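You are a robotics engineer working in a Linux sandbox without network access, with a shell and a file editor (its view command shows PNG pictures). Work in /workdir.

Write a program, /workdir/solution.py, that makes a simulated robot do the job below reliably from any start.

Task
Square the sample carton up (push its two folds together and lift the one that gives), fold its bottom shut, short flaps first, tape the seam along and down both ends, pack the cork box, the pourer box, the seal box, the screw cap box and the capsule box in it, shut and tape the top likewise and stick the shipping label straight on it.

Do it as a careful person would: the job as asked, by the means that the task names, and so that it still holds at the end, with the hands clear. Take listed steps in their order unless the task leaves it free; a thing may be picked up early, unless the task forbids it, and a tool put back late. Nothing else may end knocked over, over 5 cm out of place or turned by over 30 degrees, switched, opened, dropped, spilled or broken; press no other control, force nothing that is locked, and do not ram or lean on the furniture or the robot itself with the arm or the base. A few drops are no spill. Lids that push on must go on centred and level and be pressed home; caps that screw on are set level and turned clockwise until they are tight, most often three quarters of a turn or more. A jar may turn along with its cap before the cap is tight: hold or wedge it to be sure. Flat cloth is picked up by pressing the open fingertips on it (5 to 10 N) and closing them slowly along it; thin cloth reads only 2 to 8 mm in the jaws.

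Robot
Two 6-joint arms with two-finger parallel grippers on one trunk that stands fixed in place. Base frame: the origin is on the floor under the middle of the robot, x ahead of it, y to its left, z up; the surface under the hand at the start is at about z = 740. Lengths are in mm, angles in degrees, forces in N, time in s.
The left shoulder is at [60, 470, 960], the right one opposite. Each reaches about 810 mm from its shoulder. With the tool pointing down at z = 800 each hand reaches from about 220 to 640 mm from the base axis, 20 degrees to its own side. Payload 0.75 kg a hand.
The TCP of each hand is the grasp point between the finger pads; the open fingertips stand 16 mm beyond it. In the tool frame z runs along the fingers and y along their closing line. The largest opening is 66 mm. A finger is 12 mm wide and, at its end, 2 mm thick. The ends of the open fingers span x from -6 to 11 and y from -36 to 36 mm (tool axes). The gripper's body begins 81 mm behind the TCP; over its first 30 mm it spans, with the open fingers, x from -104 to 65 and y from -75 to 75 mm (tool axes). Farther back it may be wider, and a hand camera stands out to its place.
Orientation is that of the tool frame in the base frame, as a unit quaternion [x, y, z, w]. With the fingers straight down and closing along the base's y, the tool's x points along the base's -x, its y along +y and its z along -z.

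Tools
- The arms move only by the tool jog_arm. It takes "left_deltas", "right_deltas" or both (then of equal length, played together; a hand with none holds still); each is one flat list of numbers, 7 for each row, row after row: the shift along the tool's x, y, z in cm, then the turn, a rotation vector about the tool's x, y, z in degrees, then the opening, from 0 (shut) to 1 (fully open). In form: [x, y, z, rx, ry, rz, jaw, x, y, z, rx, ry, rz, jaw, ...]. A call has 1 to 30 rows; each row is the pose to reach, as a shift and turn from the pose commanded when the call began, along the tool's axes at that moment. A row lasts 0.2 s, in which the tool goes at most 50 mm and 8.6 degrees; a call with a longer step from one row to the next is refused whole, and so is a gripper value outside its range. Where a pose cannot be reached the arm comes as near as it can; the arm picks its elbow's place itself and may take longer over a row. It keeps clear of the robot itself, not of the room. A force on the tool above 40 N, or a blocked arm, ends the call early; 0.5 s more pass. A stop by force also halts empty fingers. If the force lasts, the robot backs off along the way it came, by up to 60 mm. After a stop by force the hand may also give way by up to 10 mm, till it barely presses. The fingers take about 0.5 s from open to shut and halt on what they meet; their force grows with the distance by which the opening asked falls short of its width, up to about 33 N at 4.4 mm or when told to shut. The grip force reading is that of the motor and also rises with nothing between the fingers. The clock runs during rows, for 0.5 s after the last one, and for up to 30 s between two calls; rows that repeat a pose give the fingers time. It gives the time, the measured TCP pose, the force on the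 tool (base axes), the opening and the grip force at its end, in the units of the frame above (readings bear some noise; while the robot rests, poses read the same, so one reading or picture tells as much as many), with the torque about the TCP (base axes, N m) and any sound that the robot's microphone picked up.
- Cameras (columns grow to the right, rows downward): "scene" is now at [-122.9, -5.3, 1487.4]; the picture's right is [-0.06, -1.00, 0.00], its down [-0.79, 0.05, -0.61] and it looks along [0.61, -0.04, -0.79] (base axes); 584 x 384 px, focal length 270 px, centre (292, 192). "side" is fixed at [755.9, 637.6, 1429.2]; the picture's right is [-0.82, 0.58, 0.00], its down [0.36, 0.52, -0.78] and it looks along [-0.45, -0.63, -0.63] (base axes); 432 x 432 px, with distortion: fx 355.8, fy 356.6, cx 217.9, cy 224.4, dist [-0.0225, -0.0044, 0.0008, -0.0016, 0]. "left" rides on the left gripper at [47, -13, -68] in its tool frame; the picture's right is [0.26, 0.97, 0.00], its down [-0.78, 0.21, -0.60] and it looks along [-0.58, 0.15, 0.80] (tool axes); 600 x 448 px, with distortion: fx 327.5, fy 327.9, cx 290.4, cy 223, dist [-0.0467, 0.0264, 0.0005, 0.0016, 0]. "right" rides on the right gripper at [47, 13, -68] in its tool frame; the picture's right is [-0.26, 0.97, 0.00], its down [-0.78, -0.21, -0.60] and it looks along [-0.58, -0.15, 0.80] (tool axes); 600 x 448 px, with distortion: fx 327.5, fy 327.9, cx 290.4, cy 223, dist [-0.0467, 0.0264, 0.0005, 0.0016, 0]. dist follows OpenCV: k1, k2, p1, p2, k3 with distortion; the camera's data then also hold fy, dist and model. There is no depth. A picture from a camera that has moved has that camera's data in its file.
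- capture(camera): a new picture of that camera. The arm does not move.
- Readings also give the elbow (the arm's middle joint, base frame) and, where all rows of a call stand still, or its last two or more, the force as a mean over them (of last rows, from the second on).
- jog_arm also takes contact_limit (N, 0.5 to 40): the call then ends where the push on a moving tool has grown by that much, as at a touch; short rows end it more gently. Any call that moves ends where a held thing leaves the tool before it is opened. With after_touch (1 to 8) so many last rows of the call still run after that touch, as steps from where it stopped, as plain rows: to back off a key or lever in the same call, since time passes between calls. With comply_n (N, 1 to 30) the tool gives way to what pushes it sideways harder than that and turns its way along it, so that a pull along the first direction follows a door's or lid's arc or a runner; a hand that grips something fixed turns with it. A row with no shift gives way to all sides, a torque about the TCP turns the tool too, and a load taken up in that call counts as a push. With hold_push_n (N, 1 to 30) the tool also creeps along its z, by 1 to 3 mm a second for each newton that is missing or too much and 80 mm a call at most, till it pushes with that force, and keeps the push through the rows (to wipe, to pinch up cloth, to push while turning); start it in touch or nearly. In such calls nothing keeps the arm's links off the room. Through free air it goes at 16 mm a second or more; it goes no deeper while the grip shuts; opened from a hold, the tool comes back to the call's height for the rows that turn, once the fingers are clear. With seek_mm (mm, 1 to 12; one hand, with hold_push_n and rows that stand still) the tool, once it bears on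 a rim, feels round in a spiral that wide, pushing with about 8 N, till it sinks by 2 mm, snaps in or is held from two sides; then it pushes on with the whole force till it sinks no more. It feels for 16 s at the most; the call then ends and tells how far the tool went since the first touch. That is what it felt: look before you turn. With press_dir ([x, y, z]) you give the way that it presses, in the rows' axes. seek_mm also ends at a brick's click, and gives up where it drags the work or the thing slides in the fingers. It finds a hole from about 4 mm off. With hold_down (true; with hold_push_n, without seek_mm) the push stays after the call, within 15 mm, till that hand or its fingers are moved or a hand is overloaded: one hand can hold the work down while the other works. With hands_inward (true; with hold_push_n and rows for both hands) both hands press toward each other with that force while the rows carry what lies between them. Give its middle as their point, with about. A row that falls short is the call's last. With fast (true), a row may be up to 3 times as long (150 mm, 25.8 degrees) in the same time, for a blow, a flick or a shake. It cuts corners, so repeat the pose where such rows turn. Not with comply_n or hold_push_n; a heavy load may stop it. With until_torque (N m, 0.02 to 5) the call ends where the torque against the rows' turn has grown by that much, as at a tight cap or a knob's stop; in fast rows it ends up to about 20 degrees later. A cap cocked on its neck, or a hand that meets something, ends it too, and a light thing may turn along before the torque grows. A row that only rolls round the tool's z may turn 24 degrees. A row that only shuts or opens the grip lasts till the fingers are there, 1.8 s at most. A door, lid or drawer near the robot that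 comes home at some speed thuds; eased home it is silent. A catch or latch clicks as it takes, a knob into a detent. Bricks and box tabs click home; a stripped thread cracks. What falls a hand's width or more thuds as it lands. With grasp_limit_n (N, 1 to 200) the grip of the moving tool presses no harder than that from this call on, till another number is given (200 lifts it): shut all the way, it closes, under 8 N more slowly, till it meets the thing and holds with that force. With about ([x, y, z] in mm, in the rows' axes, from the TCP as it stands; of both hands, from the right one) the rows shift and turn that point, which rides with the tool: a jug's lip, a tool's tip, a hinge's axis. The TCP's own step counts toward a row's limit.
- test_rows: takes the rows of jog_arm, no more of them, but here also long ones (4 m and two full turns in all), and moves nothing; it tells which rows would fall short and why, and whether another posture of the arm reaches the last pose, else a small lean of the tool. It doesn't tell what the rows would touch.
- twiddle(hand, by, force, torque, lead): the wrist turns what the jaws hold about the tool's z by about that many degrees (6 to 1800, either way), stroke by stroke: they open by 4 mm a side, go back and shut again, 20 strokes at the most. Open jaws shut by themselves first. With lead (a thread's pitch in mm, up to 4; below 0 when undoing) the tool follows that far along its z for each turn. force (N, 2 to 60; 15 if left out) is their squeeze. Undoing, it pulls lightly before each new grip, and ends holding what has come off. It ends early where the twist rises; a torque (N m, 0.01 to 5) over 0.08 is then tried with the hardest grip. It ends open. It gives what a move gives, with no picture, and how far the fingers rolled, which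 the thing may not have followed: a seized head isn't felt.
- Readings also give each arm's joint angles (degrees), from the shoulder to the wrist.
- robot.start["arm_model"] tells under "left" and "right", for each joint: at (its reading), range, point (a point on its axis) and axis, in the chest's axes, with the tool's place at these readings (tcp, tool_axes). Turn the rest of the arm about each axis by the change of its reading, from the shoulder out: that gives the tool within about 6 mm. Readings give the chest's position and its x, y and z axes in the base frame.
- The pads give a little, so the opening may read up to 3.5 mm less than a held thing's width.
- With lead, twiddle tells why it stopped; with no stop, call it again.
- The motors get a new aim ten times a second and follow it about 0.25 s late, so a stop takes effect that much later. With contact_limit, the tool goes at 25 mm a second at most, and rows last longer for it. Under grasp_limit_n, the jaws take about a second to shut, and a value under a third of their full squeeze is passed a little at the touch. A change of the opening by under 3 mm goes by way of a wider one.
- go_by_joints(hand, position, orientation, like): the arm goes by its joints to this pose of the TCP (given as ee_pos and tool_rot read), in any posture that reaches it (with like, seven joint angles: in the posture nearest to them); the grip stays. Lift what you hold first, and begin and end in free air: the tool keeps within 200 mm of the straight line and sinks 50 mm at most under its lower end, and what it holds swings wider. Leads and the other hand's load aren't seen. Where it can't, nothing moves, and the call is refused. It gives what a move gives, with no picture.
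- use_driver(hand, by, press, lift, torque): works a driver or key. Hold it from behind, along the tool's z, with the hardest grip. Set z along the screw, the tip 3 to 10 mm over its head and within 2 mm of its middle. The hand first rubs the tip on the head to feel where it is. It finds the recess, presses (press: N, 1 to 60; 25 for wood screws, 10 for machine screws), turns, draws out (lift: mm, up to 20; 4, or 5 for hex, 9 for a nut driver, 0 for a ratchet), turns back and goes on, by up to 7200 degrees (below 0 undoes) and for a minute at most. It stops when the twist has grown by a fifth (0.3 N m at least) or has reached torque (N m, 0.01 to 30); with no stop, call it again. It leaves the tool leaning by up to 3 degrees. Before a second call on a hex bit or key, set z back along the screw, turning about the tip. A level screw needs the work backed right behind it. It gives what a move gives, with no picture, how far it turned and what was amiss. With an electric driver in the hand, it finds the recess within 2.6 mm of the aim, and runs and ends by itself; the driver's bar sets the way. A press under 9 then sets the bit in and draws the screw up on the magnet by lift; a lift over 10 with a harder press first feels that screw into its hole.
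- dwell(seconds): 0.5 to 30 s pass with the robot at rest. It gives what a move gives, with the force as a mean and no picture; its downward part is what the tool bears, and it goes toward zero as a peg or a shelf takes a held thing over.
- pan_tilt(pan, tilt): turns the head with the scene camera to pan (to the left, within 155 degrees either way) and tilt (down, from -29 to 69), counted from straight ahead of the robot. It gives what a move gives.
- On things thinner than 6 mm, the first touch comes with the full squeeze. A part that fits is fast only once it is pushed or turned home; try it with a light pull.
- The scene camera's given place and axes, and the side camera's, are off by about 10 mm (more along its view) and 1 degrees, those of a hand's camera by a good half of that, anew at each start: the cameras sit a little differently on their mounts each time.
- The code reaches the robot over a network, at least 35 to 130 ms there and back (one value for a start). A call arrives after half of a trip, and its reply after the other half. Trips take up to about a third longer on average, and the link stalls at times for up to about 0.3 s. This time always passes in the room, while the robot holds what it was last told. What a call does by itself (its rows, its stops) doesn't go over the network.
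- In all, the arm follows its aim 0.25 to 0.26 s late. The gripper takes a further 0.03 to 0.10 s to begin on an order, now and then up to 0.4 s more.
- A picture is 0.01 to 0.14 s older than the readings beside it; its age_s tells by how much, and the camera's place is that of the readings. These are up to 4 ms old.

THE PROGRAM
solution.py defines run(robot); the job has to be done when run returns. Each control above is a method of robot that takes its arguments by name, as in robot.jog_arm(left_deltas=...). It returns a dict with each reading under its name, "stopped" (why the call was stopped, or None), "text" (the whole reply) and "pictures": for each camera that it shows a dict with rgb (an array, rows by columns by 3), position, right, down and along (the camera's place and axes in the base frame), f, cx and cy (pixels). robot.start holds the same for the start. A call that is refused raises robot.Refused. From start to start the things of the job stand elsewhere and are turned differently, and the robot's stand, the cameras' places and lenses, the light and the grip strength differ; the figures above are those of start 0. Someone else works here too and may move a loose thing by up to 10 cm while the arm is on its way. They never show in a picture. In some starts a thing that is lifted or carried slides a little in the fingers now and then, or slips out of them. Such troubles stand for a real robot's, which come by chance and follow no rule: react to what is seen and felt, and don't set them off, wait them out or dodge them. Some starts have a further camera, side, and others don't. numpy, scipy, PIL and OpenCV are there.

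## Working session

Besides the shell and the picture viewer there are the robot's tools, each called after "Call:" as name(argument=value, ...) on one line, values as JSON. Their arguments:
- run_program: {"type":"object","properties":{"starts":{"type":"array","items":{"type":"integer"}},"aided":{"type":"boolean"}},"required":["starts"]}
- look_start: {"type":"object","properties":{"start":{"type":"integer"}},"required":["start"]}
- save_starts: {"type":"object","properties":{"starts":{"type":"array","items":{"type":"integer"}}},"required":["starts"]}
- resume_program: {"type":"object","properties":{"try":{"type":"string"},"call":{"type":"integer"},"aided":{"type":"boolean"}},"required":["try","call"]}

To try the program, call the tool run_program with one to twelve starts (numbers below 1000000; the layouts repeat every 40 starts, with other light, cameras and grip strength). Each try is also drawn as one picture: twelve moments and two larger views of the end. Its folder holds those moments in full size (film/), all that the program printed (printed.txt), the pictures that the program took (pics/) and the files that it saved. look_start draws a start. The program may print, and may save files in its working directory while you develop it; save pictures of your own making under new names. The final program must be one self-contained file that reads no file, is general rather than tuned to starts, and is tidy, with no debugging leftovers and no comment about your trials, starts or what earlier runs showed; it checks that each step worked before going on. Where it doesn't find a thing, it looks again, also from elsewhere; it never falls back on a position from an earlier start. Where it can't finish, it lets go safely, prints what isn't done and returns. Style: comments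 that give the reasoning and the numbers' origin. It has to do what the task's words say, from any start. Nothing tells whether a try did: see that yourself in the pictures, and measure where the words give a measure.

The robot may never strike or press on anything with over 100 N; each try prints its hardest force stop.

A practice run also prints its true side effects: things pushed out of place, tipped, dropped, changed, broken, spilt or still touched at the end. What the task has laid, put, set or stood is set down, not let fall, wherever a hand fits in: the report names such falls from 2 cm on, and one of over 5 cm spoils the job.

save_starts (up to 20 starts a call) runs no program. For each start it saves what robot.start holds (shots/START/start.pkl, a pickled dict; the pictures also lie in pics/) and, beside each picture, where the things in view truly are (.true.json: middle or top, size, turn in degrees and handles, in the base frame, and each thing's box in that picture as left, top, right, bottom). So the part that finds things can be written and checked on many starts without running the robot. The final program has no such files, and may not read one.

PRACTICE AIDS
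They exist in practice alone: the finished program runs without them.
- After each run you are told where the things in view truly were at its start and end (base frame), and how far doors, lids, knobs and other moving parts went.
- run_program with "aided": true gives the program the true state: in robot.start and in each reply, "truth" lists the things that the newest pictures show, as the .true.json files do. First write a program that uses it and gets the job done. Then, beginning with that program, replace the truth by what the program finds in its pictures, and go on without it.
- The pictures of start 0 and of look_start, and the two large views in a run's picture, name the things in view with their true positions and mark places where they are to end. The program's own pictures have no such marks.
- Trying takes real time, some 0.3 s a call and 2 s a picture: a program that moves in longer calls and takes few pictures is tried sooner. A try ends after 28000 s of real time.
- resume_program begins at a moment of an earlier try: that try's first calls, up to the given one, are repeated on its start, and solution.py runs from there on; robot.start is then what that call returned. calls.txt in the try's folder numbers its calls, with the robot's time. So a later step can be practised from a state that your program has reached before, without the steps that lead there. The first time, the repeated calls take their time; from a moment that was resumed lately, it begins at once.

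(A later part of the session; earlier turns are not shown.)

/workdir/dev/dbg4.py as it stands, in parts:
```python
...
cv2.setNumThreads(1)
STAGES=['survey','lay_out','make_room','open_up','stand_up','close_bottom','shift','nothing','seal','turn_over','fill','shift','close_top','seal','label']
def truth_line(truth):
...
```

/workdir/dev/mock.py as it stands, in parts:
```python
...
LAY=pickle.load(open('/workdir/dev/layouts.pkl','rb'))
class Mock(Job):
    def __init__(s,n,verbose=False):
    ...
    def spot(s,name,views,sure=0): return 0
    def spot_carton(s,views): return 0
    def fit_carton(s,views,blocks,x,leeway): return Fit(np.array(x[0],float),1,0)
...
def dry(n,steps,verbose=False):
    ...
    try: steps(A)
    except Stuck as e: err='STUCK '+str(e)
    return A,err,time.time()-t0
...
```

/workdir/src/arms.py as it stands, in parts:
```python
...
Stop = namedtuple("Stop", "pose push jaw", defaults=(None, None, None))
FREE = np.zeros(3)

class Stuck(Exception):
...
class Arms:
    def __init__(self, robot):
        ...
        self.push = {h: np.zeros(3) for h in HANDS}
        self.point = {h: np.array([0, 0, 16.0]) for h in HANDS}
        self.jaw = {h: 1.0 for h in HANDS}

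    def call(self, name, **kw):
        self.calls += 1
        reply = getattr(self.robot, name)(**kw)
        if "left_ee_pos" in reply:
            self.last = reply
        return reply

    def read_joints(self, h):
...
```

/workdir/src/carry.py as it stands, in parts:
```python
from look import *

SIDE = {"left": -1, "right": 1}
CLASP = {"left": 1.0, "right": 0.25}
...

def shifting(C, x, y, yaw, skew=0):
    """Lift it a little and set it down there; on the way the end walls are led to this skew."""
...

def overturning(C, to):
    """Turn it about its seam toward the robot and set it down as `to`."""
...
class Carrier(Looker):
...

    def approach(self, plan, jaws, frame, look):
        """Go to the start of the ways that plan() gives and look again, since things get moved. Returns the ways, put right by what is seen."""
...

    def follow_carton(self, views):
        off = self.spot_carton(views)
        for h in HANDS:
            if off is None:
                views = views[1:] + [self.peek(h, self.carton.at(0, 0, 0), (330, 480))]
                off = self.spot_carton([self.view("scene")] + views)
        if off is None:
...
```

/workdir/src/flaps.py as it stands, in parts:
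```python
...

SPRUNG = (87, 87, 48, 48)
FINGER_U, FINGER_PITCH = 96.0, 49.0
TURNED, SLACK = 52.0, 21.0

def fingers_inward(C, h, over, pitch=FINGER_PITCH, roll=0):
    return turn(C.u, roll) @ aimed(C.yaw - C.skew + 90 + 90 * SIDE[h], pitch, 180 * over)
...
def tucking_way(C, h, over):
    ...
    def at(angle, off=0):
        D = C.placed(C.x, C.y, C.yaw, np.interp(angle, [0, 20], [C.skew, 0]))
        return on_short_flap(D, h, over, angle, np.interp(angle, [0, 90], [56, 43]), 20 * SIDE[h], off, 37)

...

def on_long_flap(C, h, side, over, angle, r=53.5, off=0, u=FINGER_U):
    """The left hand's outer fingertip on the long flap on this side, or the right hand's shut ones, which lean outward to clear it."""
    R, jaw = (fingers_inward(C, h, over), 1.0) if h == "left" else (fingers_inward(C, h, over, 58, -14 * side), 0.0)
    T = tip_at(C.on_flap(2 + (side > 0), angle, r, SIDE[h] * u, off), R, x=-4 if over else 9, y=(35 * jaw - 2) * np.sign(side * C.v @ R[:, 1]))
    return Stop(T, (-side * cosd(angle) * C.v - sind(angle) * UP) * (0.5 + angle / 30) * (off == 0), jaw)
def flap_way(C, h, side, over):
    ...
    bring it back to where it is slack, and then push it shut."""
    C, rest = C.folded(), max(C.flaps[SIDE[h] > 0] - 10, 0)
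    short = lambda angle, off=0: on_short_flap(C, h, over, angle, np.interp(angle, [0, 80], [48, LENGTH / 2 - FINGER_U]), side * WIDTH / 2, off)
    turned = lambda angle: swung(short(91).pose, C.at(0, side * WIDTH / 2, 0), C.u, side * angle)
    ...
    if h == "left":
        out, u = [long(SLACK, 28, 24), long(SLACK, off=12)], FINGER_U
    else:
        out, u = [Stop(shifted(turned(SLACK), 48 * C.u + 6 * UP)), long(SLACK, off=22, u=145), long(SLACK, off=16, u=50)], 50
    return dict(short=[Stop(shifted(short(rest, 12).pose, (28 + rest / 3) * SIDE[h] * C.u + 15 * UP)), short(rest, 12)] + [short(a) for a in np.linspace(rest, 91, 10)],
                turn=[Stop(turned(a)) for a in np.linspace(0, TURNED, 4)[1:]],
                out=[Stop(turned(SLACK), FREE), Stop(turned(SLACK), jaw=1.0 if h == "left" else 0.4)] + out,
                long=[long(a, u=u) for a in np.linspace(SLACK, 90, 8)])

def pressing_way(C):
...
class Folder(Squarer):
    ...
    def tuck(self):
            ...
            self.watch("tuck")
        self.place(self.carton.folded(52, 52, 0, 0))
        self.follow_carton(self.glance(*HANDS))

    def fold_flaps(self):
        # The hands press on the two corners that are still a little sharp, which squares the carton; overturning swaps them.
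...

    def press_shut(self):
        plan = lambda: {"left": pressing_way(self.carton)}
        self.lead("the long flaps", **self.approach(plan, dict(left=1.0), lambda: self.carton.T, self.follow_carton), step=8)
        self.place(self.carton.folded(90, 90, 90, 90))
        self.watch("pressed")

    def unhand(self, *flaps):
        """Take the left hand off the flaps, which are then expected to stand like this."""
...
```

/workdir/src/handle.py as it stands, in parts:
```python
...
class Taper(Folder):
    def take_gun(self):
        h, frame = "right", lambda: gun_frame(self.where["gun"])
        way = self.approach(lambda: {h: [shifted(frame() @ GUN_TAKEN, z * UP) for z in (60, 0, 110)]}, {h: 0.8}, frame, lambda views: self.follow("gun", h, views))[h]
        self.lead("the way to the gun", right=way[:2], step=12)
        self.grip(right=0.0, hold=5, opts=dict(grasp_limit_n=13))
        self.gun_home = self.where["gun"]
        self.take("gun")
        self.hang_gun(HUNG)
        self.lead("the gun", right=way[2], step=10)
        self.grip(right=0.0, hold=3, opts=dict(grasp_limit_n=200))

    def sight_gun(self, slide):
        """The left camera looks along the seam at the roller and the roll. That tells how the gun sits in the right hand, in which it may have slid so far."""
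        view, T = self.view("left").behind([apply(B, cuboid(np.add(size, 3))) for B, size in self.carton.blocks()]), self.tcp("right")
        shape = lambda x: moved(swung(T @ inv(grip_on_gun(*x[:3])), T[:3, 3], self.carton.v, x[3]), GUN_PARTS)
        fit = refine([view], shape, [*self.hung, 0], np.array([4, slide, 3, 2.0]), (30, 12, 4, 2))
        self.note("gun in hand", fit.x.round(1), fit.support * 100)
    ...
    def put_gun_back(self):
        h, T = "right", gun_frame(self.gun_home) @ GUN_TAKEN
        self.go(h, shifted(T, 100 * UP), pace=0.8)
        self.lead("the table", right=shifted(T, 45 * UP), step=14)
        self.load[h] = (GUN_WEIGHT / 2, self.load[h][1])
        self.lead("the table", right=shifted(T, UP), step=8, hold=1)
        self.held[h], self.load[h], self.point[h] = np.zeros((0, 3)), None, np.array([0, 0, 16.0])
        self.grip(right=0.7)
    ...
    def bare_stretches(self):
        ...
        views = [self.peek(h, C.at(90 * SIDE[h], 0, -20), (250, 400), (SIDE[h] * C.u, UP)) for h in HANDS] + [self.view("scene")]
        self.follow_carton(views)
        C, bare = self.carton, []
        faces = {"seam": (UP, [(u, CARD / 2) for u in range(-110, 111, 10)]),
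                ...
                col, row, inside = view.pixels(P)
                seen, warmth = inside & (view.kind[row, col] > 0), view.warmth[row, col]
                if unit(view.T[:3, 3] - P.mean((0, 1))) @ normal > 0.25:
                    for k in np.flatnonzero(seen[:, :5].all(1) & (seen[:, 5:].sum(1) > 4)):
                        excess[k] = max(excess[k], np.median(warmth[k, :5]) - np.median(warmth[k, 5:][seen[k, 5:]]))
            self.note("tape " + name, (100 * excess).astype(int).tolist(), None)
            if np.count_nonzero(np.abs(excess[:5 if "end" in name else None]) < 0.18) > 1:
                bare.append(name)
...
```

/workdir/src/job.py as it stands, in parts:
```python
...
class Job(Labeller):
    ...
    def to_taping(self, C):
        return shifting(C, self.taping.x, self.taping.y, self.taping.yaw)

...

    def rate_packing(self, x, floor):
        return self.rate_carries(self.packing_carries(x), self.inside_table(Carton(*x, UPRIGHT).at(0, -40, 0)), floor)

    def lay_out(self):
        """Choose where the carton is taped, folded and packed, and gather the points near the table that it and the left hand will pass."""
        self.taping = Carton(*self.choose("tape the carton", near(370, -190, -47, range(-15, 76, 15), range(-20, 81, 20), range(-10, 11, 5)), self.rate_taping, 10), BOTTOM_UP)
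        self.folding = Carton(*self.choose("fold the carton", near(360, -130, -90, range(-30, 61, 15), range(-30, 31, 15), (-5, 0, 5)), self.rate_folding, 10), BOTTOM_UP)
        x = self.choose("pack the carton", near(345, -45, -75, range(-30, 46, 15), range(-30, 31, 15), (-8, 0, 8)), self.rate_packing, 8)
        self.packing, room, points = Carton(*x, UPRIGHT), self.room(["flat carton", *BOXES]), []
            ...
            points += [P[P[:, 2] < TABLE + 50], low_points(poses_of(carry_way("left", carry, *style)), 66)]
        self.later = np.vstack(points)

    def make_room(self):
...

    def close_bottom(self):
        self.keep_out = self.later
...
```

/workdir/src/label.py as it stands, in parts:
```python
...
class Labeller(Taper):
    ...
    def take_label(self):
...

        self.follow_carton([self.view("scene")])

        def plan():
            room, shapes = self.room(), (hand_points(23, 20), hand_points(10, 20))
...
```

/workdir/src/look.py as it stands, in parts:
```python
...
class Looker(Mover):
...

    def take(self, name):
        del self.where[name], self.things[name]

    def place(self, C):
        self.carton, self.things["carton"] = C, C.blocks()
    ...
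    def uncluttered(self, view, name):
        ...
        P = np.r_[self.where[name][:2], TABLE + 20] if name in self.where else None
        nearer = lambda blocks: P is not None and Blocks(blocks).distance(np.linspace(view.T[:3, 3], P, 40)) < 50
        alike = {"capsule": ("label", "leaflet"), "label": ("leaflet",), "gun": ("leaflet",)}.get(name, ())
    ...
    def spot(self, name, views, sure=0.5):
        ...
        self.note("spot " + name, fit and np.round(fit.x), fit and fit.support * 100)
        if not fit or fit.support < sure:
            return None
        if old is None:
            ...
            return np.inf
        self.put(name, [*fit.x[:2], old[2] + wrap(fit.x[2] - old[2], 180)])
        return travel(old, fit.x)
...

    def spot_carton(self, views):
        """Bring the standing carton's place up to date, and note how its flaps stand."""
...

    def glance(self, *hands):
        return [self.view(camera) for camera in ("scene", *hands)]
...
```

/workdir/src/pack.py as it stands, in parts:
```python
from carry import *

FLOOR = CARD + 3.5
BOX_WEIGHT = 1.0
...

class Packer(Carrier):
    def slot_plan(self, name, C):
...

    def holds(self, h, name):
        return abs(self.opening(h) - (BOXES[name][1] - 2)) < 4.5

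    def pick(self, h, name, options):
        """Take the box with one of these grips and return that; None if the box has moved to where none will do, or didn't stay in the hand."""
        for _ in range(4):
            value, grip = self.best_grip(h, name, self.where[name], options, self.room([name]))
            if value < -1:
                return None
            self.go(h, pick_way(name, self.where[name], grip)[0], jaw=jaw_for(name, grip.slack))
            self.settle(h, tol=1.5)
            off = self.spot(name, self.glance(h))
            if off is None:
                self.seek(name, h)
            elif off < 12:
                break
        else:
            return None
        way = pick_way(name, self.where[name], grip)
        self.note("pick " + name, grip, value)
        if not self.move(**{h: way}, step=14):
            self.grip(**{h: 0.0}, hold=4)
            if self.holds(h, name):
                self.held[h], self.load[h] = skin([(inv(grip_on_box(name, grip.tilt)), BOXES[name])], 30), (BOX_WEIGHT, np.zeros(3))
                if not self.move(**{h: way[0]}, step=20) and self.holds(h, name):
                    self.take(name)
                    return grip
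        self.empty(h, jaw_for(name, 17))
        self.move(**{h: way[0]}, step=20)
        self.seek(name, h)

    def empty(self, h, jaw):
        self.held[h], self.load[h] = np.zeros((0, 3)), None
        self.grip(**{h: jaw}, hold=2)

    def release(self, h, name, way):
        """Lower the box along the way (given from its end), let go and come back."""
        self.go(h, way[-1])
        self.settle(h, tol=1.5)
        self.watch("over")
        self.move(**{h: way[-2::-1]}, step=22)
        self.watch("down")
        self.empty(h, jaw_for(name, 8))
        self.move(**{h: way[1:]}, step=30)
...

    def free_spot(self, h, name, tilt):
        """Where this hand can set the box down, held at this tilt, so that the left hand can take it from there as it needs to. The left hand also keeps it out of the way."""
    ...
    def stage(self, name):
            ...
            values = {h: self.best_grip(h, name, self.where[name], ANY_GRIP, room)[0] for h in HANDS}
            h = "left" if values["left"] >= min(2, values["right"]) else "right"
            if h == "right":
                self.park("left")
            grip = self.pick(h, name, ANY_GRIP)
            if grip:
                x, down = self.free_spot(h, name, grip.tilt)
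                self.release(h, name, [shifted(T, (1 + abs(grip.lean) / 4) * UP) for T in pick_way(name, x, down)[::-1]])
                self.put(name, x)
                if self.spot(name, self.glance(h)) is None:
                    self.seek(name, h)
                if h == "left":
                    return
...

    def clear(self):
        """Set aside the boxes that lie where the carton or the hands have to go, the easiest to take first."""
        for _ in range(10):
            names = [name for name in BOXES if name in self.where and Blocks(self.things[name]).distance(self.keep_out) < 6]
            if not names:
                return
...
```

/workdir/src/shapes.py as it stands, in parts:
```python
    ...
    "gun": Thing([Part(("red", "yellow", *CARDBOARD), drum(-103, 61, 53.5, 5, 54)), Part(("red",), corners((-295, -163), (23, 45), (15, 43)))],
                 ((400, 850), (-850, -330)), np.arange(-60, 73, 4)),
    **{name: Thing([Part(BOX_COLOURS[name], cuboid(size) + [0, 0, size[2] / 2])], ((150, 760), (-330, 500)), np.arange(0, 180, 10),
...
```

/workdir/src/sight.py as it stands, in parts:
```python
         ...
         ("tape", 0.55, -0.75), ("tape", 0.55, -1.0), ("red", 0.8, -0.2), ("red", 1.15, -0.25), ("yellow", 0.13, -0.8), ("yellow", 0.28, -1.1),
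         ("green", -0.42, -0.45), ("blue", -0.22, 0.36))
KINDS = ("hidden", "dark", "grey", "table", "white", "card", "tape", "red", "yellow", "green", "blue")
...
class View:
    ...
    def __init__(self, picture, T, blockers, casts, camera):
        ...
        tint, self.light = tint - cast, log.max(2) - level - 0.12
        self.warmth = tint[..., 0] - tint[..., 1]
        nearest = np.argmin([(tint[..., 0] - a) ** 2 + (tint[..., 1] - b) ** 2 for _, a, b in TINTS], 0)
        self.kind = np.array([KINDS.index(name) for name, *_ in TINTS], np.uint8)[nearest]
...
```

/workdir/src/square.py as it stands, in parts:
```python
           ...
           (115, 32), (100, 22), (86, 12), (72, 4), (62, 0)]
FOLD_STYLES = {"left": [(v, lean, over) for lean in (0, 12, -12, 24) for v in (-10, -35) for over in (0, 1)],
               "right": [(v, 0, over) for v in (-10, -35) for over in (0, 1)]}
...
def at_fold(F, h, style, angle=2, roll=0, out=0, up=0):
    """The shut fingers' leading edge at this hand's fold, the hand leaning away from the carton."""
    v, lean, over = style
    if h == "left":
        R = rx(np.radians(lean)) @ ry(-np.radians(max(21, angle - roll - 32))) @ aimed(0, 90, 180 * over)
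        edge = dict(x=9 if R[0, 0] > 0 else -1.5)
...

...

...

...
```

View /workdir/tmp/a.png

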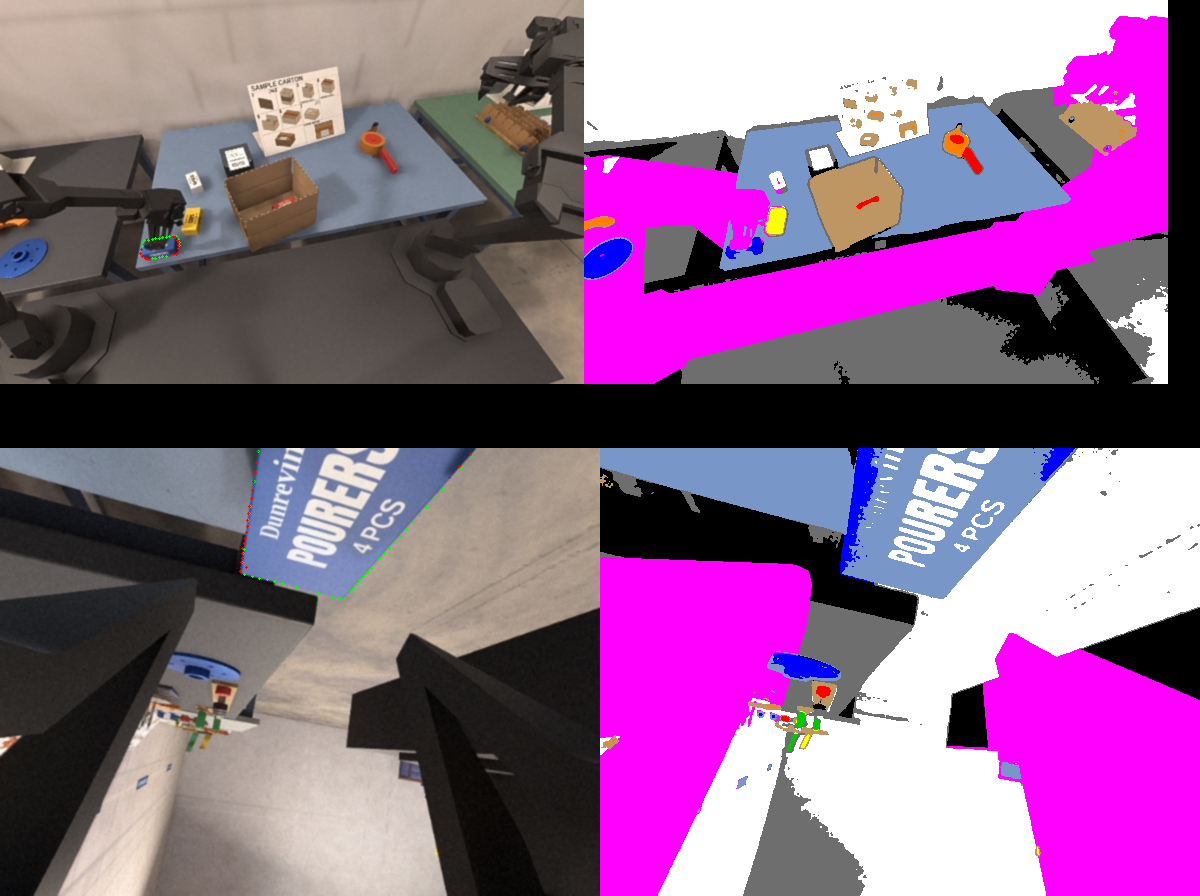

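```bash
cd /workdir
python - <<'E'
import sys; sys.path.insert(0,'tools')
from ed import *
# ---- sight / look
sub('src/sight.py',("        self.warmth = tint[..., 0] - tint[..., 1]\n","        self.redness = tint[..., 0]\n"),
 ('("blue", -0.22, 0.36))','("blue", -0.22, 0.36), ("blue", -0.03, 0.24))'))
sub('src/look.py',("        if not fit or fit.support < sure:\n","        if not fit or fit.support < (0.6 * sure if old is not None and travel(old, fit.x) < 6 else sure):\n"))
between('src/look.py',"    def spot_carton(self","    def glance(",'''    def standing_fit(self, views, flaps):
        C = self.carton
        limp = C.rim == BOTTOM_UP and not any(flaps)
        guesses = [[C.x, C.y, C.yaw + more, C.skew + more, *flaps] for more in (0, 10, 20)[:1 + 2 * limp]]
        return self.fit_carton(views, lambda x: [(shifted(T, -TABLE * UP), size) for T, size in Carton(0, 0, 0, C.rim, x[1:], x[0]).blocks()],
                               guesses, [8 if limp else 1, 5, 5, 5, 5])

    def spot_carton(self, views, *other_flaps):
        """Bring the standing carton's place up to date; its flaps may also stand in one of these other ways. Returns how far off it was, or None."""
        C = self.carton
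        fit, flaps = max(((self.standing_fit(views, flaps), flaps) for flaps in (C.flaps, *other_flaps)), key=lambda pair: pair[0].support)
        off = travel([C.x, C.y, C.yaw], fit.x) + abs(C.yaw - fit.x[2])
        if fit.support < (0.4 if off < 12 else 0.5):
            return None
        self.place(C.folded(*flaps).placed(*fit.x[:4]))
        return off

''')
sub('src/carry.py',("""    def follow_carton(self, views):
        off = self.spot_carton(views)
""","""    def follow_carton(self, views, *other_flaps):
        off = self.spot_carton(views, *other_flaps)
"""),("""self.spot_carton([self.view("scene")] + views)""","""self.spot_carton([self.view("scene")] + views, *other_flaps)"""),
("""    def approach(self, plan""","""    def let_go(self, *hands):
        \"\"\"Stop pressing, open the jaws a little and back away from whatever the hands touch.\"\"\"
        for h in hands or HANDS:
            self.push[h], self.point[h] = FREE, FINGERTIP
            self.held[h], self.load[h] = np.zeros((0, 3)), None
            self.resync(h)
            T = self.want(h)
            ways = ([shifted(backed(T, f * back), f * up * UP) for f in (0.5, 1)] for back, up in ((70, 25), (45, 50), (0, 70), (40, 0), (0, 30), (0, 0)))
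            way = best_of(ways, lambda way, floor: self.ease(h, [T, *way]), min(self.ease(h, [T]) - 3, 0))[1]
            with suppress(Stuck):
                self.move(**{h: [Stop(jaw=min(1.0, self.opening(h) / 66 + 0.3)), *way]}, step=14)

    def approach(self, plan"""),("from look import *\n","from look import *\nfrom contextlib import suppress\n"))
sub('src/arms.py',("FREE = np.zeros(3)\n","FREE, FINGERTIP = np.zeros(3), np.array([0, 0, 16.0])\n"),("{h: np.array([0, 0, 16.0]) for h in HANDS}","{h: FINGERTIP for h in HANDS}"))
# ---- flaps
sub('src/flaps.py',("20 * SIDE[h], off, 37)","20 * SIDE[h] * (C.rim == BOTTOM_UP), off, 37)"),
("""        out, u = [long(SLACK, 28, 24), long(SLACK, off=12)], FINGER_U
    else:
        out, u = [Stop(shifted(turned(SLACK), 48 * C.u + 6 * UP)), long(SLACK, off=22, u=145), long(SLACK, off=16, u=50)], 50
""","""        out = [Stop(shifted(turned(SLACK), 13 * UP), jaw=1.0), long(SLACK, 28, 24)]
    else:
        out = [Stop(shifted(turned(SLACK), 10 * UP), jaw=0.4), Stop(shifted(turned(SLACK), 48 * C.u + 14 * UP)), long(SLACK, off=22, u=145)]
"""),
("""                out=[Stop(turned(SLACK), FREE), Stop(turned(SLACK), jaw=1.0 if h == "left" else 0.4)] + out,
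                long=[long(a, u=u) for a in np.linspace(SLACK, 90, 8)])
""","""                out=[Stop(turned(SLACK), FREE), Stop(turned(SLACK), jaw=0.15), *out],
                long=[long(start, off=15)] + [long(a) for a in np.linspace(start, 90, 8)])
"""),
("    C, rest = C.folded(), max(C.flaps[SIDE[h] > 0] - 10, 0)\n","    C, rest, start = C.folded(), min(C.flaps[SIDE[h] > 0] - 10, 50), max(C.flaps[2 + (side > 0)], SLACK)\n"),
("r=53.5, off=0, u=FINGER_U):","r=53.5, off=0, u=None):"),
("    T = tip_at(C.on_flap(2 + (side > 0), angle, r, SIDE[h] * u, off)","    T = tip_at(C.on_flap(2 + (side > 0), angle, r, u or PUSH_U[h], off)"),
("TURNED, SLACK = 52.0, 21.0\n","TURNED, SLACK = 52.0, 21.0\nPUSH_U = {\"left\": -FINGER_U, \"right\": -15.0}\n"),
("SPRUNG = (87, 87, 48, 48)\n","TUCKED, SPRUNG, SHUT = (52, 52, 0, 0), (87, 87, 48, 48), (90, 90, 90, 90)\nHALF_DONE = [(87, 87, 22, 48), (87, 87, 48, 22), (60, 60, 22, 22), TUCKED]\n"),
("self.carton.folded(52, 52, 0, 0)","self.carton.folded(*TUCKED)"))
between('src/flaps.py',"    def fold_flaps(self)","    def press_shut",'''    def flap_ways(self):
        # The hands press on the two corners that are still a little sharp, which squares the carton; overturning swaps them.
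        C, room = self.carton, self.room(["carton"])
        return {h: flap_way(C, h, *self.best_flap_style(C, h, 1 if C.rim == UPRIGHT else -1, room)[1]) for h in HANDS}

    def sweep(self, h, way):
        self.trim[h] = np.zeros(6)
        self.lead("a long flap", **{h: way[:-4]}, step=12)
        self.watch("50")
        if self.lagging(h) < 18:
            self.lead("a long flap", **{h: way[-4:] + [Stop(push=-10 * UP)]}, step=7)
            self.watch("90")
        if self.lagging(h) > 16:
            raise Stuck("the flaps jam")

    def fold_flaps(self):
        self.approach(lambda: {h: way["short"][:1] for h, way in self.flap_ways().items()}, dict(left=1.0, right=1.0), lambda: self.carton.T, self.follow_carton)
        way = self.flap_ways()
        self.lead("a short flap", **{h: way[h]["short"] for h in HANDS}, step=7)
        self.watch("down")
        self.settle(*HANDS, tol=2)
        self.watch("settled")
        self.lead("a long flap", **{h: Stop(jaw=0.0) for h in HANDS}, hold=2)
        self.watch("clamped")
        if self.lagging(*HANDS) > 14:
            raise Stuck("the long flaps are not between the jaws")
        self.lead("a long flap", **{h: way[h]["turn"] for h in HANDS}, deg=5)
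        self.watch("turned")
        self.place(self.carton.folded(*SPRUNG))
        self.lead("a long flap", left=Stop(push=-5 * UP))
        for h in ("right", "left"):
            self.lead("a long flap", **{h: way[h]["out"][:3]}, deg=5, hold=1)
            self.watch("opened")
            self.sweep(h, way[h]["out"][3:] + way[h]["long"])

    def finish_flaps(self):
        """One long flap already holds the short ones down: that one is pressed shut first, and then the other goes freely."""
        plan = lambda: {h: [Stop(shifted(way["long"][0].pose, 45 * UP)), *way["long"]] for h, way in self.flap_ways().items()}
        way = self.approach(plan, dict(left=1.0, right=0.0), lambda: self.carton.T, self.follow_carton)
        for h in sorted(HANDS, key=lambda h: way[h][1].pose[2, 3] - 8 * (h == "left")):
            self.sweep(h, way[h])

    def shut_flaps(self):
        """Fold the short flaps in and the long ones over them; let go, the long ones spring back halfway."""
        for _ in range(4):
            try:
                if not any(self.carton.flaps):
                    self.tuck()
                self.finish_flaps() if max(self.carton.flaps[2:]) > 40 else self.fold_flaps()
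                self.lead("a long flap", right=[Stop(push=FREE), shifted(self.want("right"), 90 * UP + 40 * self.carton.u)], step=20)
                self.lift_left()
                self.place(self.carton.folded(*SPRUNG))
            except Stuck as trouble:
                self.note("trouble", trouble, None)
                self.let_go()
            self.follow_carton(self.glance(*HANDS), *{SPRUNG, *HALF_DONE} - {self.carton.flaps})
            if self.carton.flaps == SPRUNG:
                return
        raise Stuck("the flaps do not fold")

''')
between('src/flaps.py',"    def unhand(self",None,'''    def lift_left(self):
        self.lead("the flaps", left=[Stop(push=FREE), shifted(self.want("left"), 90 * UP)], step=14)
''')
sub('src/flaps.py',("self.carton.folded(90, 90, 90, 90)","self.carton.folded(*SHUT)"),
("        for h in sorted(HANDS, key=lambda h: way[h][1].pose[2, 3] - 8 * (h == \"left\")):","        left_first = self.carton.flaps[2 + (self.carton.rim == UPRIGHT)] > 40\n        for h in HANDS if left_first else HANDS[::-1]:"))
# ---- tape check
sub('src/handle.py',("seen, warmth = inside & (view.kind[row, col] > 0), view.warmth[row, col]","seen, redness = inside & (view.kind[row, col] > 0), view.redness[row, col]"),
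("np.median(warmth[k, :5]) - np.median(warmth[k, 5:][seen[k, 5:]])","np.median(redness[k, :5]) - np.median(redness[k, 5:][seen[k, 5:]])"),("< 0.18) > 1:","< 0.04) > 1:"),
("        self.follow_carton(views)\n        C, bare","        self.follow_carton(views, SPRUNG)\n        C, bare"),
("np.zeros((0, 3)), None, np.array([0, 0, 16.0])","np.zeros((0, 3)), None, FINGERTIP"))
# ---- crack
sub('src/square.py',("for lean in (0, 12, -12, 24) for v","for lean in (0, 12, -12) for v"),
("Stop(way(h, angle, up=up[h]), -SIDE[h] * force * F[:3, 0])","Stop(way(h, angle, up=up[h]), force * (-SIDE[h] * F[:3, 0] - 0.15 * (h == \"left\") * UP))"))
E
export OMP_NUM_THREADS=1 OPENBLAS_NUM_THREADS=1; cat > tmp/p1.py <<'E'
import sys; sys.path[:0]=['/workdir/dev']
from mock import *
for n in (0,2,5,7,13,24):
    A=from_ck(f'085_start{n}_s2',False); F=A.flat_frame(); room=A.room(['flat carton'])
    print(n,A.where['flat carton'].round(),[A.best_fold(F,h,room) for h in HANDS])
    for C,side in ((A.folding.folded(*TUCKED),-1),(Carton(A.taping.x,A.taping.y,A.taping.yaw,UPRIGHT,TUCKED),1)):
        room=A.room(['flat carton',*BOXES]); print('   ',[(round(a),b) for h in HANDS for a,b in (A.best_flap_style(C,h,side,room),A.best_tuck(C.folded(0,0,0,0),h,room))])
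E
python tmp/p1.py
```

```text
0 [ 386.  -59. -100.] [(16.026580158423258, (-35, 0, 0)), (16.215698662491732, (-10, 0, 0))]
    [(28, (-1, 0)), (28, 0), (25, (1, 1)), (53, 0)]
    [(17, (1, 0)), (18, 0), (11, (-1, 1)), (22, 0)]
2 [ 501. -118.  -91.] [(12.88996236593755, (-35, 12, 0)), (21.66783950274483, (-35, 0, 0))]
    [(24, (-1, 0)), (33, 0), (5, (1, 1)), (52, 0)]
    [(15, (1, 0)), (13, 0), (12, (-1, 1)), (23, 0)]
5 [ 423.  -98. -100.] [(16.026580158423144, (-10, 0, 0)), (23.14392082735651, (-10, 0, 0))]
    [(28, (-1, 0)), (28, 0), (24, (1, 1)), (51, 0)]
    [(17, (1, 0)), (17, 0), (11, (-1, 1)), (21, 0)]
7 [ 383. -149.  -80.] [(14.779276031476238, (-10, 0, 0)), (11.180562644510655, (-10, 0, 1))]
    [(29, (-1, 0)), (29, 0), (27, (1, 1)), (52, 0)]
    [(15, (1, 0)), (14, 0), (11, (-1, 1)), (22, 0)]
13 [ 408. -149.  -72.] [(12.889962365937436, (-10, -12, 0)), (23.14392082735651, (-10, 0, 0))]
    [(28, (-1, 0)), (28, 0), (25, (1, 1)), (52, 0)]
    [(17, (1, 0)), (18, 0), (12, (-1, 1)), (23, 0)]
24 [404. -77. -81.] [(14.677752581889086, (-10, 0, 0)), (16.519313696360257, (-35, 0, 0))]
    [(26, (-1, 0)), (26, 0), (25, (1, 1)), (52, 0)]
    [(15, (1, 0)), (17, 0), (12, (-1, 1)), (22, 0)]
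```

```bash
cd /workdir && python - <<'E'
import sys; sys.path.insert(0,'tools')
from ed import *
sub('src/square.py',("""FOLD_STYLES = {"left": [(v, lean, over) for lean in (0, 12, -12) for v in (-10, -35) for over in (0, 1)],
               "right": [(v, 0, over) for v in (-10, -35) for over in (0, 1)]}""","FOLD_STYLES = [(v, over) for v in (-10, -35) for over in (0, 1)]"),
("    v, lean, over = style\n","    v, over = style\n"),("R = rx(np.radians(lean)) @ ry(-np","R = ry(-np"),("best_of(FOLD_STYLES[h],","best_of(FOLD_STYLES,"))
between('src/square.py',"    def open_up(self)","        stops = {h: [] for h in HANDS}",'''    def open_up(self, height):
        """Open the tube and bend its folds on to 130 degrees, so that they stay about half open by themselves."""
        opened = self.crack_open(height)
        if not opened:
            return
        F, style, up = opened
        self.gape = 55.0
''')
sub('src/square.py',("        self.gape = 55.0\n        self.follow_lying(self.glance(*HANDS))\n","        self.follow_lying(self.glance(*HANDS))\n"),
("for off in (0, -10, 10, -20)], [12])","for off in (0, -10, 10, -20, 3 - self.gape)], [12])"),
("""        self.take("flat carton")
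        self.place(self.folding)
        self.follow_carton(self.glance(*HANDS))""","""        lying = self.things.pop("flat carton")
        self.place(self.folding)
        try:
            self.follow_carton(self.glance(*HANDS))
        except Stuck:
            self.carton, self.things["flat carton"] = None, lying
            del self.things["carton"]
            raise
        del self.where["flat carton"]"""),
("            self.things[\"flat carton\"] = [(self.flat_frame()" if 0 else "def follow_lying(self, views):","def follow_lying(self, views):"))
# ---- packing
between('src/pack.py',"    def pick(self","    def free_spot",'''    def pick(self, h, name, options):
        """Take the box with one of these grips and return that; None if the box lies where none will do."""
        chosen = [None]

        def plan():
            value, chosen[0] = self.best_grip(h, name, self.where[name], options, self.room([name]))
            self.note("pick " + name, chosen[0], value)
            if value < -1:
                raise OutOfReach
            jaws[h] = jaw_for(name, chosen[0].slack)
            return {h: pick_way(name, self.where[name], chosen[0])}

        try:
            jaws = {}
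            way = self.approach(plan, jaws, lambda: on_table(self.where[name]), lambda views: self.follow(name, h, views))[h]
        except OutOfReach:
            return None
        self.lead(f"the way to the {name} box", **{h: way}, step=14)
        self.grip(**{h: 0.0}, hold=4)
        self.check_hold(h, name)
        self.held[h], self.load[h] = skin([(inv(grip_on_box(name, chosen[0].tilt)), BOXES[name])], 30), (BOX_WEIGHT, np.zeros(3))
        del self.things[name]
        self.lead(f"the {name} box", **{h: way[0]}, step=20)
        return chosen[0]

    def release(self, h, name, way):
        """Lower the box along the way (given from its end), let go and come back."""
        self.go(h, way[-1])
        self.settle(h, tol=1.5)
        self.check_hold(h, name)
        self.watch("over")
        self.move(**{h: way[-2::-1]}, step=22)
        self.watch("down")
        self.held[h], self.load[h] = np.zeros((0, 3)), None
        self.grip(**{h: jaw_for(name, 8)}, hold=2)
        self.lead(f"the {name} box", **{h: way[1:]}, step=30)

    def in_carton(self, name, view):
        """Whether the box's colour shows inside the carton's mouth."""
        P = apply(self.carton.T, corners(range(-115, 116, 5), range(-80, 81, 5), [0]))
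        return np.isin(view.kinds_at(P), [KINDS.index(kind) for kind in BOX_COLOURS[name]]).sum() > 12

    def pack(self, name):
        for _ in range(4):
            _, tilt, way = self.slot_plan(name, self.carton)
            if not way:
                raise Stuck(f"the left hand cannot reach the {name} box's place")
            grip = self.pick("left", name, grips([tilt + off for off in (0, -6, 6, -12, 12)]))
            if grip:
                break
            self.stage(name)
        else:
            raise Stuck(f"the {name} box cannot be taken")
        before, dip = self.carton.T, BOXES[name][0] / 2 * sind(abs(grip.tilt - tilt))
        if (self.spot_carton([self.view("scene")]) or 0) < 8:
            self.place(self.carton.placed(*before[:2, 3], heading(before[:3, 0])))
        self.release("left", name, [shifted(self.carton.T @ inv(before) @ T, dip * UP) for T in way])
        if not any(self.in_carton(name, view) for view in self.glance("left")):
            raise Stuck(f"the {name} box does not show in the carton")
        del self.where[name]

    def tow(self, name):
        """Where neither hand can grip a box, the shut fingertips press on it and draw it to where one can."""
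        x, room, height = self.where[name], self.room([name]), BOXES[name][2]
        others = Blocks([block for other, blocks in self.things.items() if other != name for block in blocks])

        def way(h, by, azimuth, pitch, roll):
            R, top = aimed(heading(np.r_[x[:2], 0] - SHOULDER[h]) + azimuth, pitch, roll), np.r_[self.where[name][:2] - 8 * unit(by), TABLE + height + 3]
            return [tip_at(top + [*(f * by), z], R) for f, z in ((0, 40), (0, 0), (0.5, 0), (1, 0), (1, 40))]

        def rate(option, floor):
            h, by = option[:2]
            outlines = [skin(bulk(name, x + [*(f * by), 0]), 25) for f in (0.3, 0.65, 1)]
            checks = [lambda: self.rate(h, way(*option), hand_points(0, 20), room, floor), lambda: reserves(tuple(by))]
            return least(min(min(map(others.distance, outlines)), self.inside_table(outlines[-1])), floor, checks)

        reserves = cache(lambda by: max(self.best_grip(h, name, x + [*by, 0], ANY_GRIP, room, 8)[0] for h in HANDS))
        options = [(h, far * yawed(a)[:2, 0], azimuth, pitch, roll) for far in (50, 90) for a in range(0, 360, 30) for h in HANDS
                   for pitch, azimuth, roll in product((55, 38), (0, -25, 25), (0, 180))]
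        h, by, *style = self.choose(f"draw the {name} box nearer", options, rate, 8)
        self.park(OTHER[h])
        stops = self.approach(lambda: {h: way(h, by, *style)}, {h: 0.0}, lambda: on_table([*self.where[name][:2], 0]), lambda views: self.follow(name, h, views))[h]
        pull = np.r_[2 * unit(by), -4]
        self.lead(f"the {name} box", **{h: [stops[1], Stop(push=-4 * UP), Stop(push=pull), *stops[2:4], Stop(push=FREE), stops[4]]}, step=10)
        self.put(name, self.where[name] + [*by, 0])
        self.follow(name, h, self.glance(h))

''')
sub('src/pack.py',("""    def holds(self, h, name):
        return abs(self.opening(h) - (BOXES[name][1] - 2)) < 4.5
""","""    def check_hold(self, h, name):
        if abs(self.opening(h) - (BOXES[name][1] - 2)) > 5:
            raise Stuck(f"the {name} box is not in the jaws")
"""),
("class Packer(Carrier):","class OutOfReach(Exception):\n    pass\n\nclass Packer(Carrier):"),("from carry import *\n","from carry import *\nfrom functools import cache\n"),
("""            h = "left" if values["left"] >= min(2, values["right"]) else "right"
            if h == "right":
                self.park("left")
""","""            h = "left" if values["left"] >= min(2, values["right"]) else "right"
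            if values[h] < 0:
                self.tow(name)
                continue
            self.park(OTHER[h])
"""),
("""                if self.spot(name, self.glance(h)) is None:
                    self.seek(name, h)
""","""                self.follow(name, h, self.glance(h))
"""),
("""    def clear(self):
        \"\"\"Set aside the boxes that lie where the carton or the hands have to go, the easiest to take first.\"\"\"
        for _ in range(10):
            names = [name for name in BOXES if name in self.where and Blocks(self.things[name]).distance(self.keep_out) < 6]
""","""    def awkward(self, name):
        \"\"\"Whether the box lies where the carton or the hands have to go, or where the left hand won't get it once the carton stands to be packed.\"\"\"
        later = self.room(["flat carton", *BOXES], carton=self.packing.blocks())
        return Blocks(self.things[name]).distance(self.keep_out) < 6 or self.best_grip("left", name, self.where[name], ANY_GRIP, later, 3)[0] < 3

    def clear(self):
        \"\"\"Set aside the boxes that lie awkwardly, the easiest to take first.\"\"\"
        for _ in range(10):
            names = [name for name in BOXES if name in self.where and self.awkward(name)]
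"""))
sub('src/look.py',("""        for h in hands or HANDS:
            self.go(h, PARKED[h], jaw=1.0)""","""        for h in hands or HANDS:
            if np.abs(self.goal[h] - PARKED[h]).max() > 0.2:
                self.go(h, PARKED[h], jaw=1.0)"""),
("    def take(self, name):\n        del self.where[name], self.things[name]\n\n",""))
# ---- gun
sub('src/handle.py',("""        self.gun_home = self.where["gun"]
        self.take("gun")
""","""        del self.things["gun"]
"""))
between('src/job.py',"    def rate_packing","    def lay_out",'''    def rate_packing(self, x, floor):
        C = Carton(*x, UPRIGHT)
        return self.rate_carries(self.packing_carries(x), min(self.inside_table(C.at(0, -40, 0)), (612 - np.hypot(*(x[:2] - SHOULDER["left"][:2]))) / 3), floor)

''')
sub('src/job.py',("near(345, -45, -75, range(-30, 46, 15), range(-30, 31, 15), (-8, 0, 8)), self.rate_packing, 8)","near(355, -40, -77, range(-30, 46, 15), range(-30, 46, 15), (-8, 0, 8)), self.rate_packing, 5)"),
("        self.later = np.vstack(points)\n","        self.keep_out = self.later = np.vstack(points)\n        self.gun_home, self.gape = self.where[\"gun\"], 2.0\n"))
between('src/job.py',"    def close_bottom",None,'''    def look_round(self):
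        """See what has been moved meanwhile."""
        views = [self.view("scene")]
        for name in ("gun", "label", *BOXES):
            if name in self.where and self.spot(name, views, 0.6) is None and name not in self.things:
                self.seek(name, "right" if name == "gun" else "left")
        (self.follow_carton if self.carton else self.follow_lying if self.gape > 10 else self.follow_flat)(views)

    def persist(self, step, tries=3):
        """Do a step; where it gets stuck, let go, see how things lie now and begin it again."""
        for left in reversed(range(tries)):
            try:
                return step()
            except Stuck as trouble:
                if not left:
                    raise
                self.note("trouble", trouble, None)
                self.let_go()
                self.park()
                self.look_round()

    def square(self):
        def once():
            while self.gape < 30:
                height = next(heights, None)
                if not height:
                    raise Stuck("the flat carton does not open")
                self.make_room()
                self.open_up(height)
            self.stand_up()

        heights = iter((10.5, 10.5, 11, 10, 11.5, 10.5, 9.5, 12))
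        self.persist(once, 5)
        self.keep_out = self.later

    def move_carton(self, make):
        def once():
            self.clear()
            self.carry(make)

        self.look_round()
        self.persist(once)

    def close_bottom(self):
        self.persist(self.shut_flaps, 2)
        self.move_carton(self.to_taping)

    def close_top(self):
        self.move_carton(self.to_taping)
        self.persist(self.shut_flaps, 2)

    def seal(self):
        def once():
            if self.carton.flaps == SHUT and not self.bare_stretches():
                return
            if travel([self.carton.x, self.carton.y, self.carton.yaw], [self.taping.x, self.taping.y, self.taping.yaw]) > 35:
                self.carry(self.to_taping)
            self.press_shut()
            self.spot_carton([self.peek("right", self.carton.at(60, 0, -30), (260, 400)), self.view("scene")])
            self.take_gun()
            try:
                self.tape()
            finally:
                self.put_gun_back()
            self.lift_left()
            self.follow_carton(self.glance(*HANDS), SPRUNG)
            bare = self.bare_stretches()
            if bare:
                raise Stuck("the tape does not take on the " + " and the ".join(bare))

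        self.persist(once, 4)

    def turn_over(self):
        self.move_carton(lambda C: shifting(C, self.folding.x, self.folding.y, self.folding.yaw))
        self.move_carton(lambda C: overturning(C, self.packing))

    def fill(self):
        def once():
            if not all(self.slot_plan(name, self.carton)[2] for name in BOXES if name in self.where):
                self.carry(lambda C: shifting(C, self.packing.x, self.packing.y + 10, self.packing.yaw))
            self.park("right")
            for name in BOXES:
                if name in self.where:
                    self.pack(name)

        self.persist(once, 6)

    def label(self):
        self.look_round()
        self.stick_label(self.persist(self.take_label))
        self.park()
''')
sub('src/label.py',("""        self.follow_carton([self.view("scene")])

""",""))
sub('dev/dbg4.py',("STAGES=['survey','lay_out','make_room','open_up','stand_up','close_bottom','shift','nothing','seal','turn_over','fill','shift','close_top','seal','label']","STAGES=['survey','lay_out','square','close_bottom','seal','turn_over','fill','close_top','seal','label']"))
E
grep -n "self.take(" src/*.py; grep -n "def seek" -A10 src/look.py
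```

```text
187:    def seek(self, name, h):
188-        """Find a thing with the scene camera and this hand's, from other places if need be."""
189-        (x0, x1), (y0, y1) = THINGS[name].area
190-        rng, known = np.random.default_rng(0), self.where.pop(name, None)
191-        for k in range(6):
192-            target = known[:2] if k < 2 and known is not None else rng.uniform([max(x0, 280), max(y0, -100 if h == "left" else -700)], [min(x1, 560), min(y1, 380)])
193-            if self.spot(name, [self.peek(h, [*target, TABLE + 20], (280, 460)), self.view("scene")]) is not None:
194-                return
195-        raise Stuck(f"the {name} is nowhere to be seen")
196-
197-    def map_table(self, views):
```

```bash
cd /workdir && python - <<'E'
import sys; sys.path.insert(0,'tools')
from ed import *
sub('src/look.py',("""        raise Stuck(f"the {name} is nowhere to be seen")""","""        if known is not None:
            self.where[name] = known
        raise Stuck(f"the {name} is nowhere to be seen")"""),
("nearer = lambda blocks: P is not None and Blocks","nearer = lambda blocks: P is None or Blocks"))
sub('src/pack.py',("""        before, dip = self.carton.T, BOXES[name][0] / 2 * sind(abs(grip.tilt - tilt))
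        if (self.spot_carton([self.view("scene")]) or 0) < 8:
            self.place(self.carton.placed(*before[:2, 3], heading(before[:3, 0])))
        self.release("left", name, [shifted(self.carton.T @ inv(before) @ T, dip * UP) for T in way])
""","""        C, dip = self.carton, BOXES[name][0] / 2 * sind(abs(grip.tilt - tilt))
        if (self.spot_carton([self.view("scene")]) or 0) < 10:
            self.place(C)
        self.release("left", name, [shifted(self.carton.T @ inv(C.T) @ T, dip * UP) for T in way])
"""),("""    def tow(self, name):""","""    def retrieve(self, name):
        \"\"\"Look for a box that has left the hand: in the carton, and then on the table.\"\"\"
        if self.carton and self.carton.rim == UPRIGHT and self.in_carton(name, self.peek("left", self.carton.at(0, 0, 0), faces=[0.55 * UP])):
            del self.where[name]
        else:
            self.seek(name, "left")

    def tow(self, name):"""))
sub('src/job.py',("""            if name in self.where and self.spot(name, views, 0.6) is None and name not in self.things:
                self.seek(name, "right" if name == "gun" else "left")
        (self.follow_carton if self.carton else self.follow_lying if self.gape > 10 else self.follow_flat)(views)
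""","""            if name in self.where:
                self.spot(name, views, 0.6)
        if self.carton:
            self.follow_carton(views, *[SPRUNG] * (self.carton.flaps == SHUT))
        else:
            (self.follow_lying if self.gape > 10 else self.follow_flat)(views)
        for name in set(BOXES) & set(self.where) - set(self.things):
            self.retrieve(name)
"""),
("""        self.move_carton(lambda C: shifting(C, self.folding.x, self.folding.y, self.folding.yaw))
        self.move_carton(lambda C: overturning(C, self.packing))""","""        self.move_carton(lambda C: shifting(C, self.folding))
        self.move_carton(lambda C: (overturning if C.rim == BOTTOM_UP else shifting)(C, self.packing))"""),
("shifting(C, self.taping.x, self.taping.y, self.taping.yaw)","shifting(C, self.taping)"),
("shifting(C, self.packing.x, self.packing.y + 10, self.packing.yaw)","shifting(C, self.packing)"),
("            self.follow_carton(self.glance(*HANDS), SPRUNG)\n            bare","            self.follow_carton(self.glance(*HANDS), SPRUNG)\n            bare"),
("""        self.persist(once, 4)
""","""        self.persist(once, 4)
        if "gun" not in self.things or travel(self.where["gun"], self.gun_home) > 45:
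            with suppress(Stuck):
                self.persist(lambda: (self.take_gun(), self.put_gun_back()), 2)
"""))
between('src/carry.py',"def shifting(","def overturning",'''def shifting(C, place):
    """Lift it a little and set it down, squared, at this place."""
    to = C.placed(place.x, place.y, place.yaw)
    a, b, share = middle(C), middle(to), np.linspace(0, 1, 9)
    return Carry([a] + [shifted(blend(a, b, f), 12 * UP) for f in share] + [b], C.skew * np.r_[1, np.maximum(1 - 2 * share, 0), 0],
                 [(t, t, t) for t in (35, 42, 28, 50, 58, 15)], 0, to)

''')
sub('src/handle.py',("""        h, frame = "right", lambda: gun_frame(self.where["gun"])
""","""        h, frame = "right", lambda: gun_frame(self.where["gun"])
        if "gun" not in self.things:
            self.seek("gun", h)
"""),
("""        self.grip(right=0.0, hold=3, opts=dict(grasp_limit_n=200))
""","""        self.grip(right=0.0, hold=3, opts=dict(grasp_limit_n=200))
        self.check_gun()

    def check_gun(self):
        if not 17 < self.opening("right") < 30:
            raise Stuck("the tape gun is not in the jaws")
"""),
("""        self.go(h, shifted(T, 100 * UP), pace=0.8)
""","""        self.check_gun()
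        if self.push[h].any() or self.clearance(h, self.goal[h], self.shape(h), self.room()) < 10:
            self.move(right=[Stop(push=FREE), shifted(self.want(h), 15 * np.sign((self.want(h)[:3, 3] - self.carton.T[:3, 3]) @ self.carton.u) * self.carton.u + 70 * UP)], step=10)
        self.go(h, shifted(T, 100 * UP), pace=0.8)
"""),
("""        self.lead("the table", right=shifted(T, UP), step=8, hold=1)""","""        self.move(right=shifted(T, UP), step=8, hold=1)"""))
sub('src/shapes.py',("((400, 850), (-850, -330)), np.arange(-60, 73, 4))","((250, 850), (-850, -150)), np.arange(0, 360, 5))"))
sub('src/arms.py',("""        reply = getattr(self.robot, name)(**kw)
""","""        try:
            reply = getattr(self.robot, name)(**kw)
        except self.robot.Refused as reason:
            raise Stuck(f"{name} is refused: {reason}")
"""))
sub('src/look.py',("        self.put(name, [*fit.x[:2], old[2] + wrap(fit.x[2] - old[2], 180)])","        self.put(name, [*fit.x[:2], old[2] + wrap(fit.x[2] - old[2], 360 if name == \"gun\" else 180)])"))
sub('dev/mock.py',("    def spot_carton(s,views): return 0","    def spot_carton(s,views,*a): return 0\n    def check_hold(s,h,n): pass\n    def check_gun(s): pass\n    def in_carton(s,n,v): return True\n    def sight_gun(s,x): return True\n    def bare_stretches(s): return []\n    def let_go(s,*h): raise Failed(s.notes[-1][1])"),
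("class Mock(Job)","class Failed(Exception): pass\nclass Mock(Job)"),("except Stuck as e","except (Stuck,Failed) as e"))
sub('tmp/d1.py',("A.lay_out(); A.make_room(); A.open_up(); A.stand_up(); A.close_bottom(); A.shift(); A.press_shut(); A.seal(); A.turn_over(); A.fill(); A.shift(); A.fold_flaps(); A.seal(); A.label()","A.lay_out(); A.square(); A.close_bottom(); A.seal(); A.turn_over(); A.fill(); A.close_top(); A.seal(); A.label()"),
("*g('set the'),err","*g('set the'),'D',len([1 for a,b,t in A.notes if a.startswith('draw')]),err"))
E
export OMP_NUM_THREADS=1 OPENBLAS_NUM_THREADS=1; timeout 500 python tmp/d1.py 13 2 2>&1 | tail -20
```

```text
13 17s 152 T [355,-190,-47]:12 B [360,-130,-90]:16 P [355,-40,-77]:8 F [412,-148,-73]:10 S [380,360,0]:9 [480,340,60]:10 [380,100,30]:8 [580,380,0]:9 D 0 
2 19s 104 T [370,-210,-52]:13 B [405,-130,-90]:19 P [355,-40,-77]:8 F [494,-114,-90]:11 S [360,380,30]:12 [480,380,120]:10 [600,360,330]:8 [400,400,0]:16 D 0 
```

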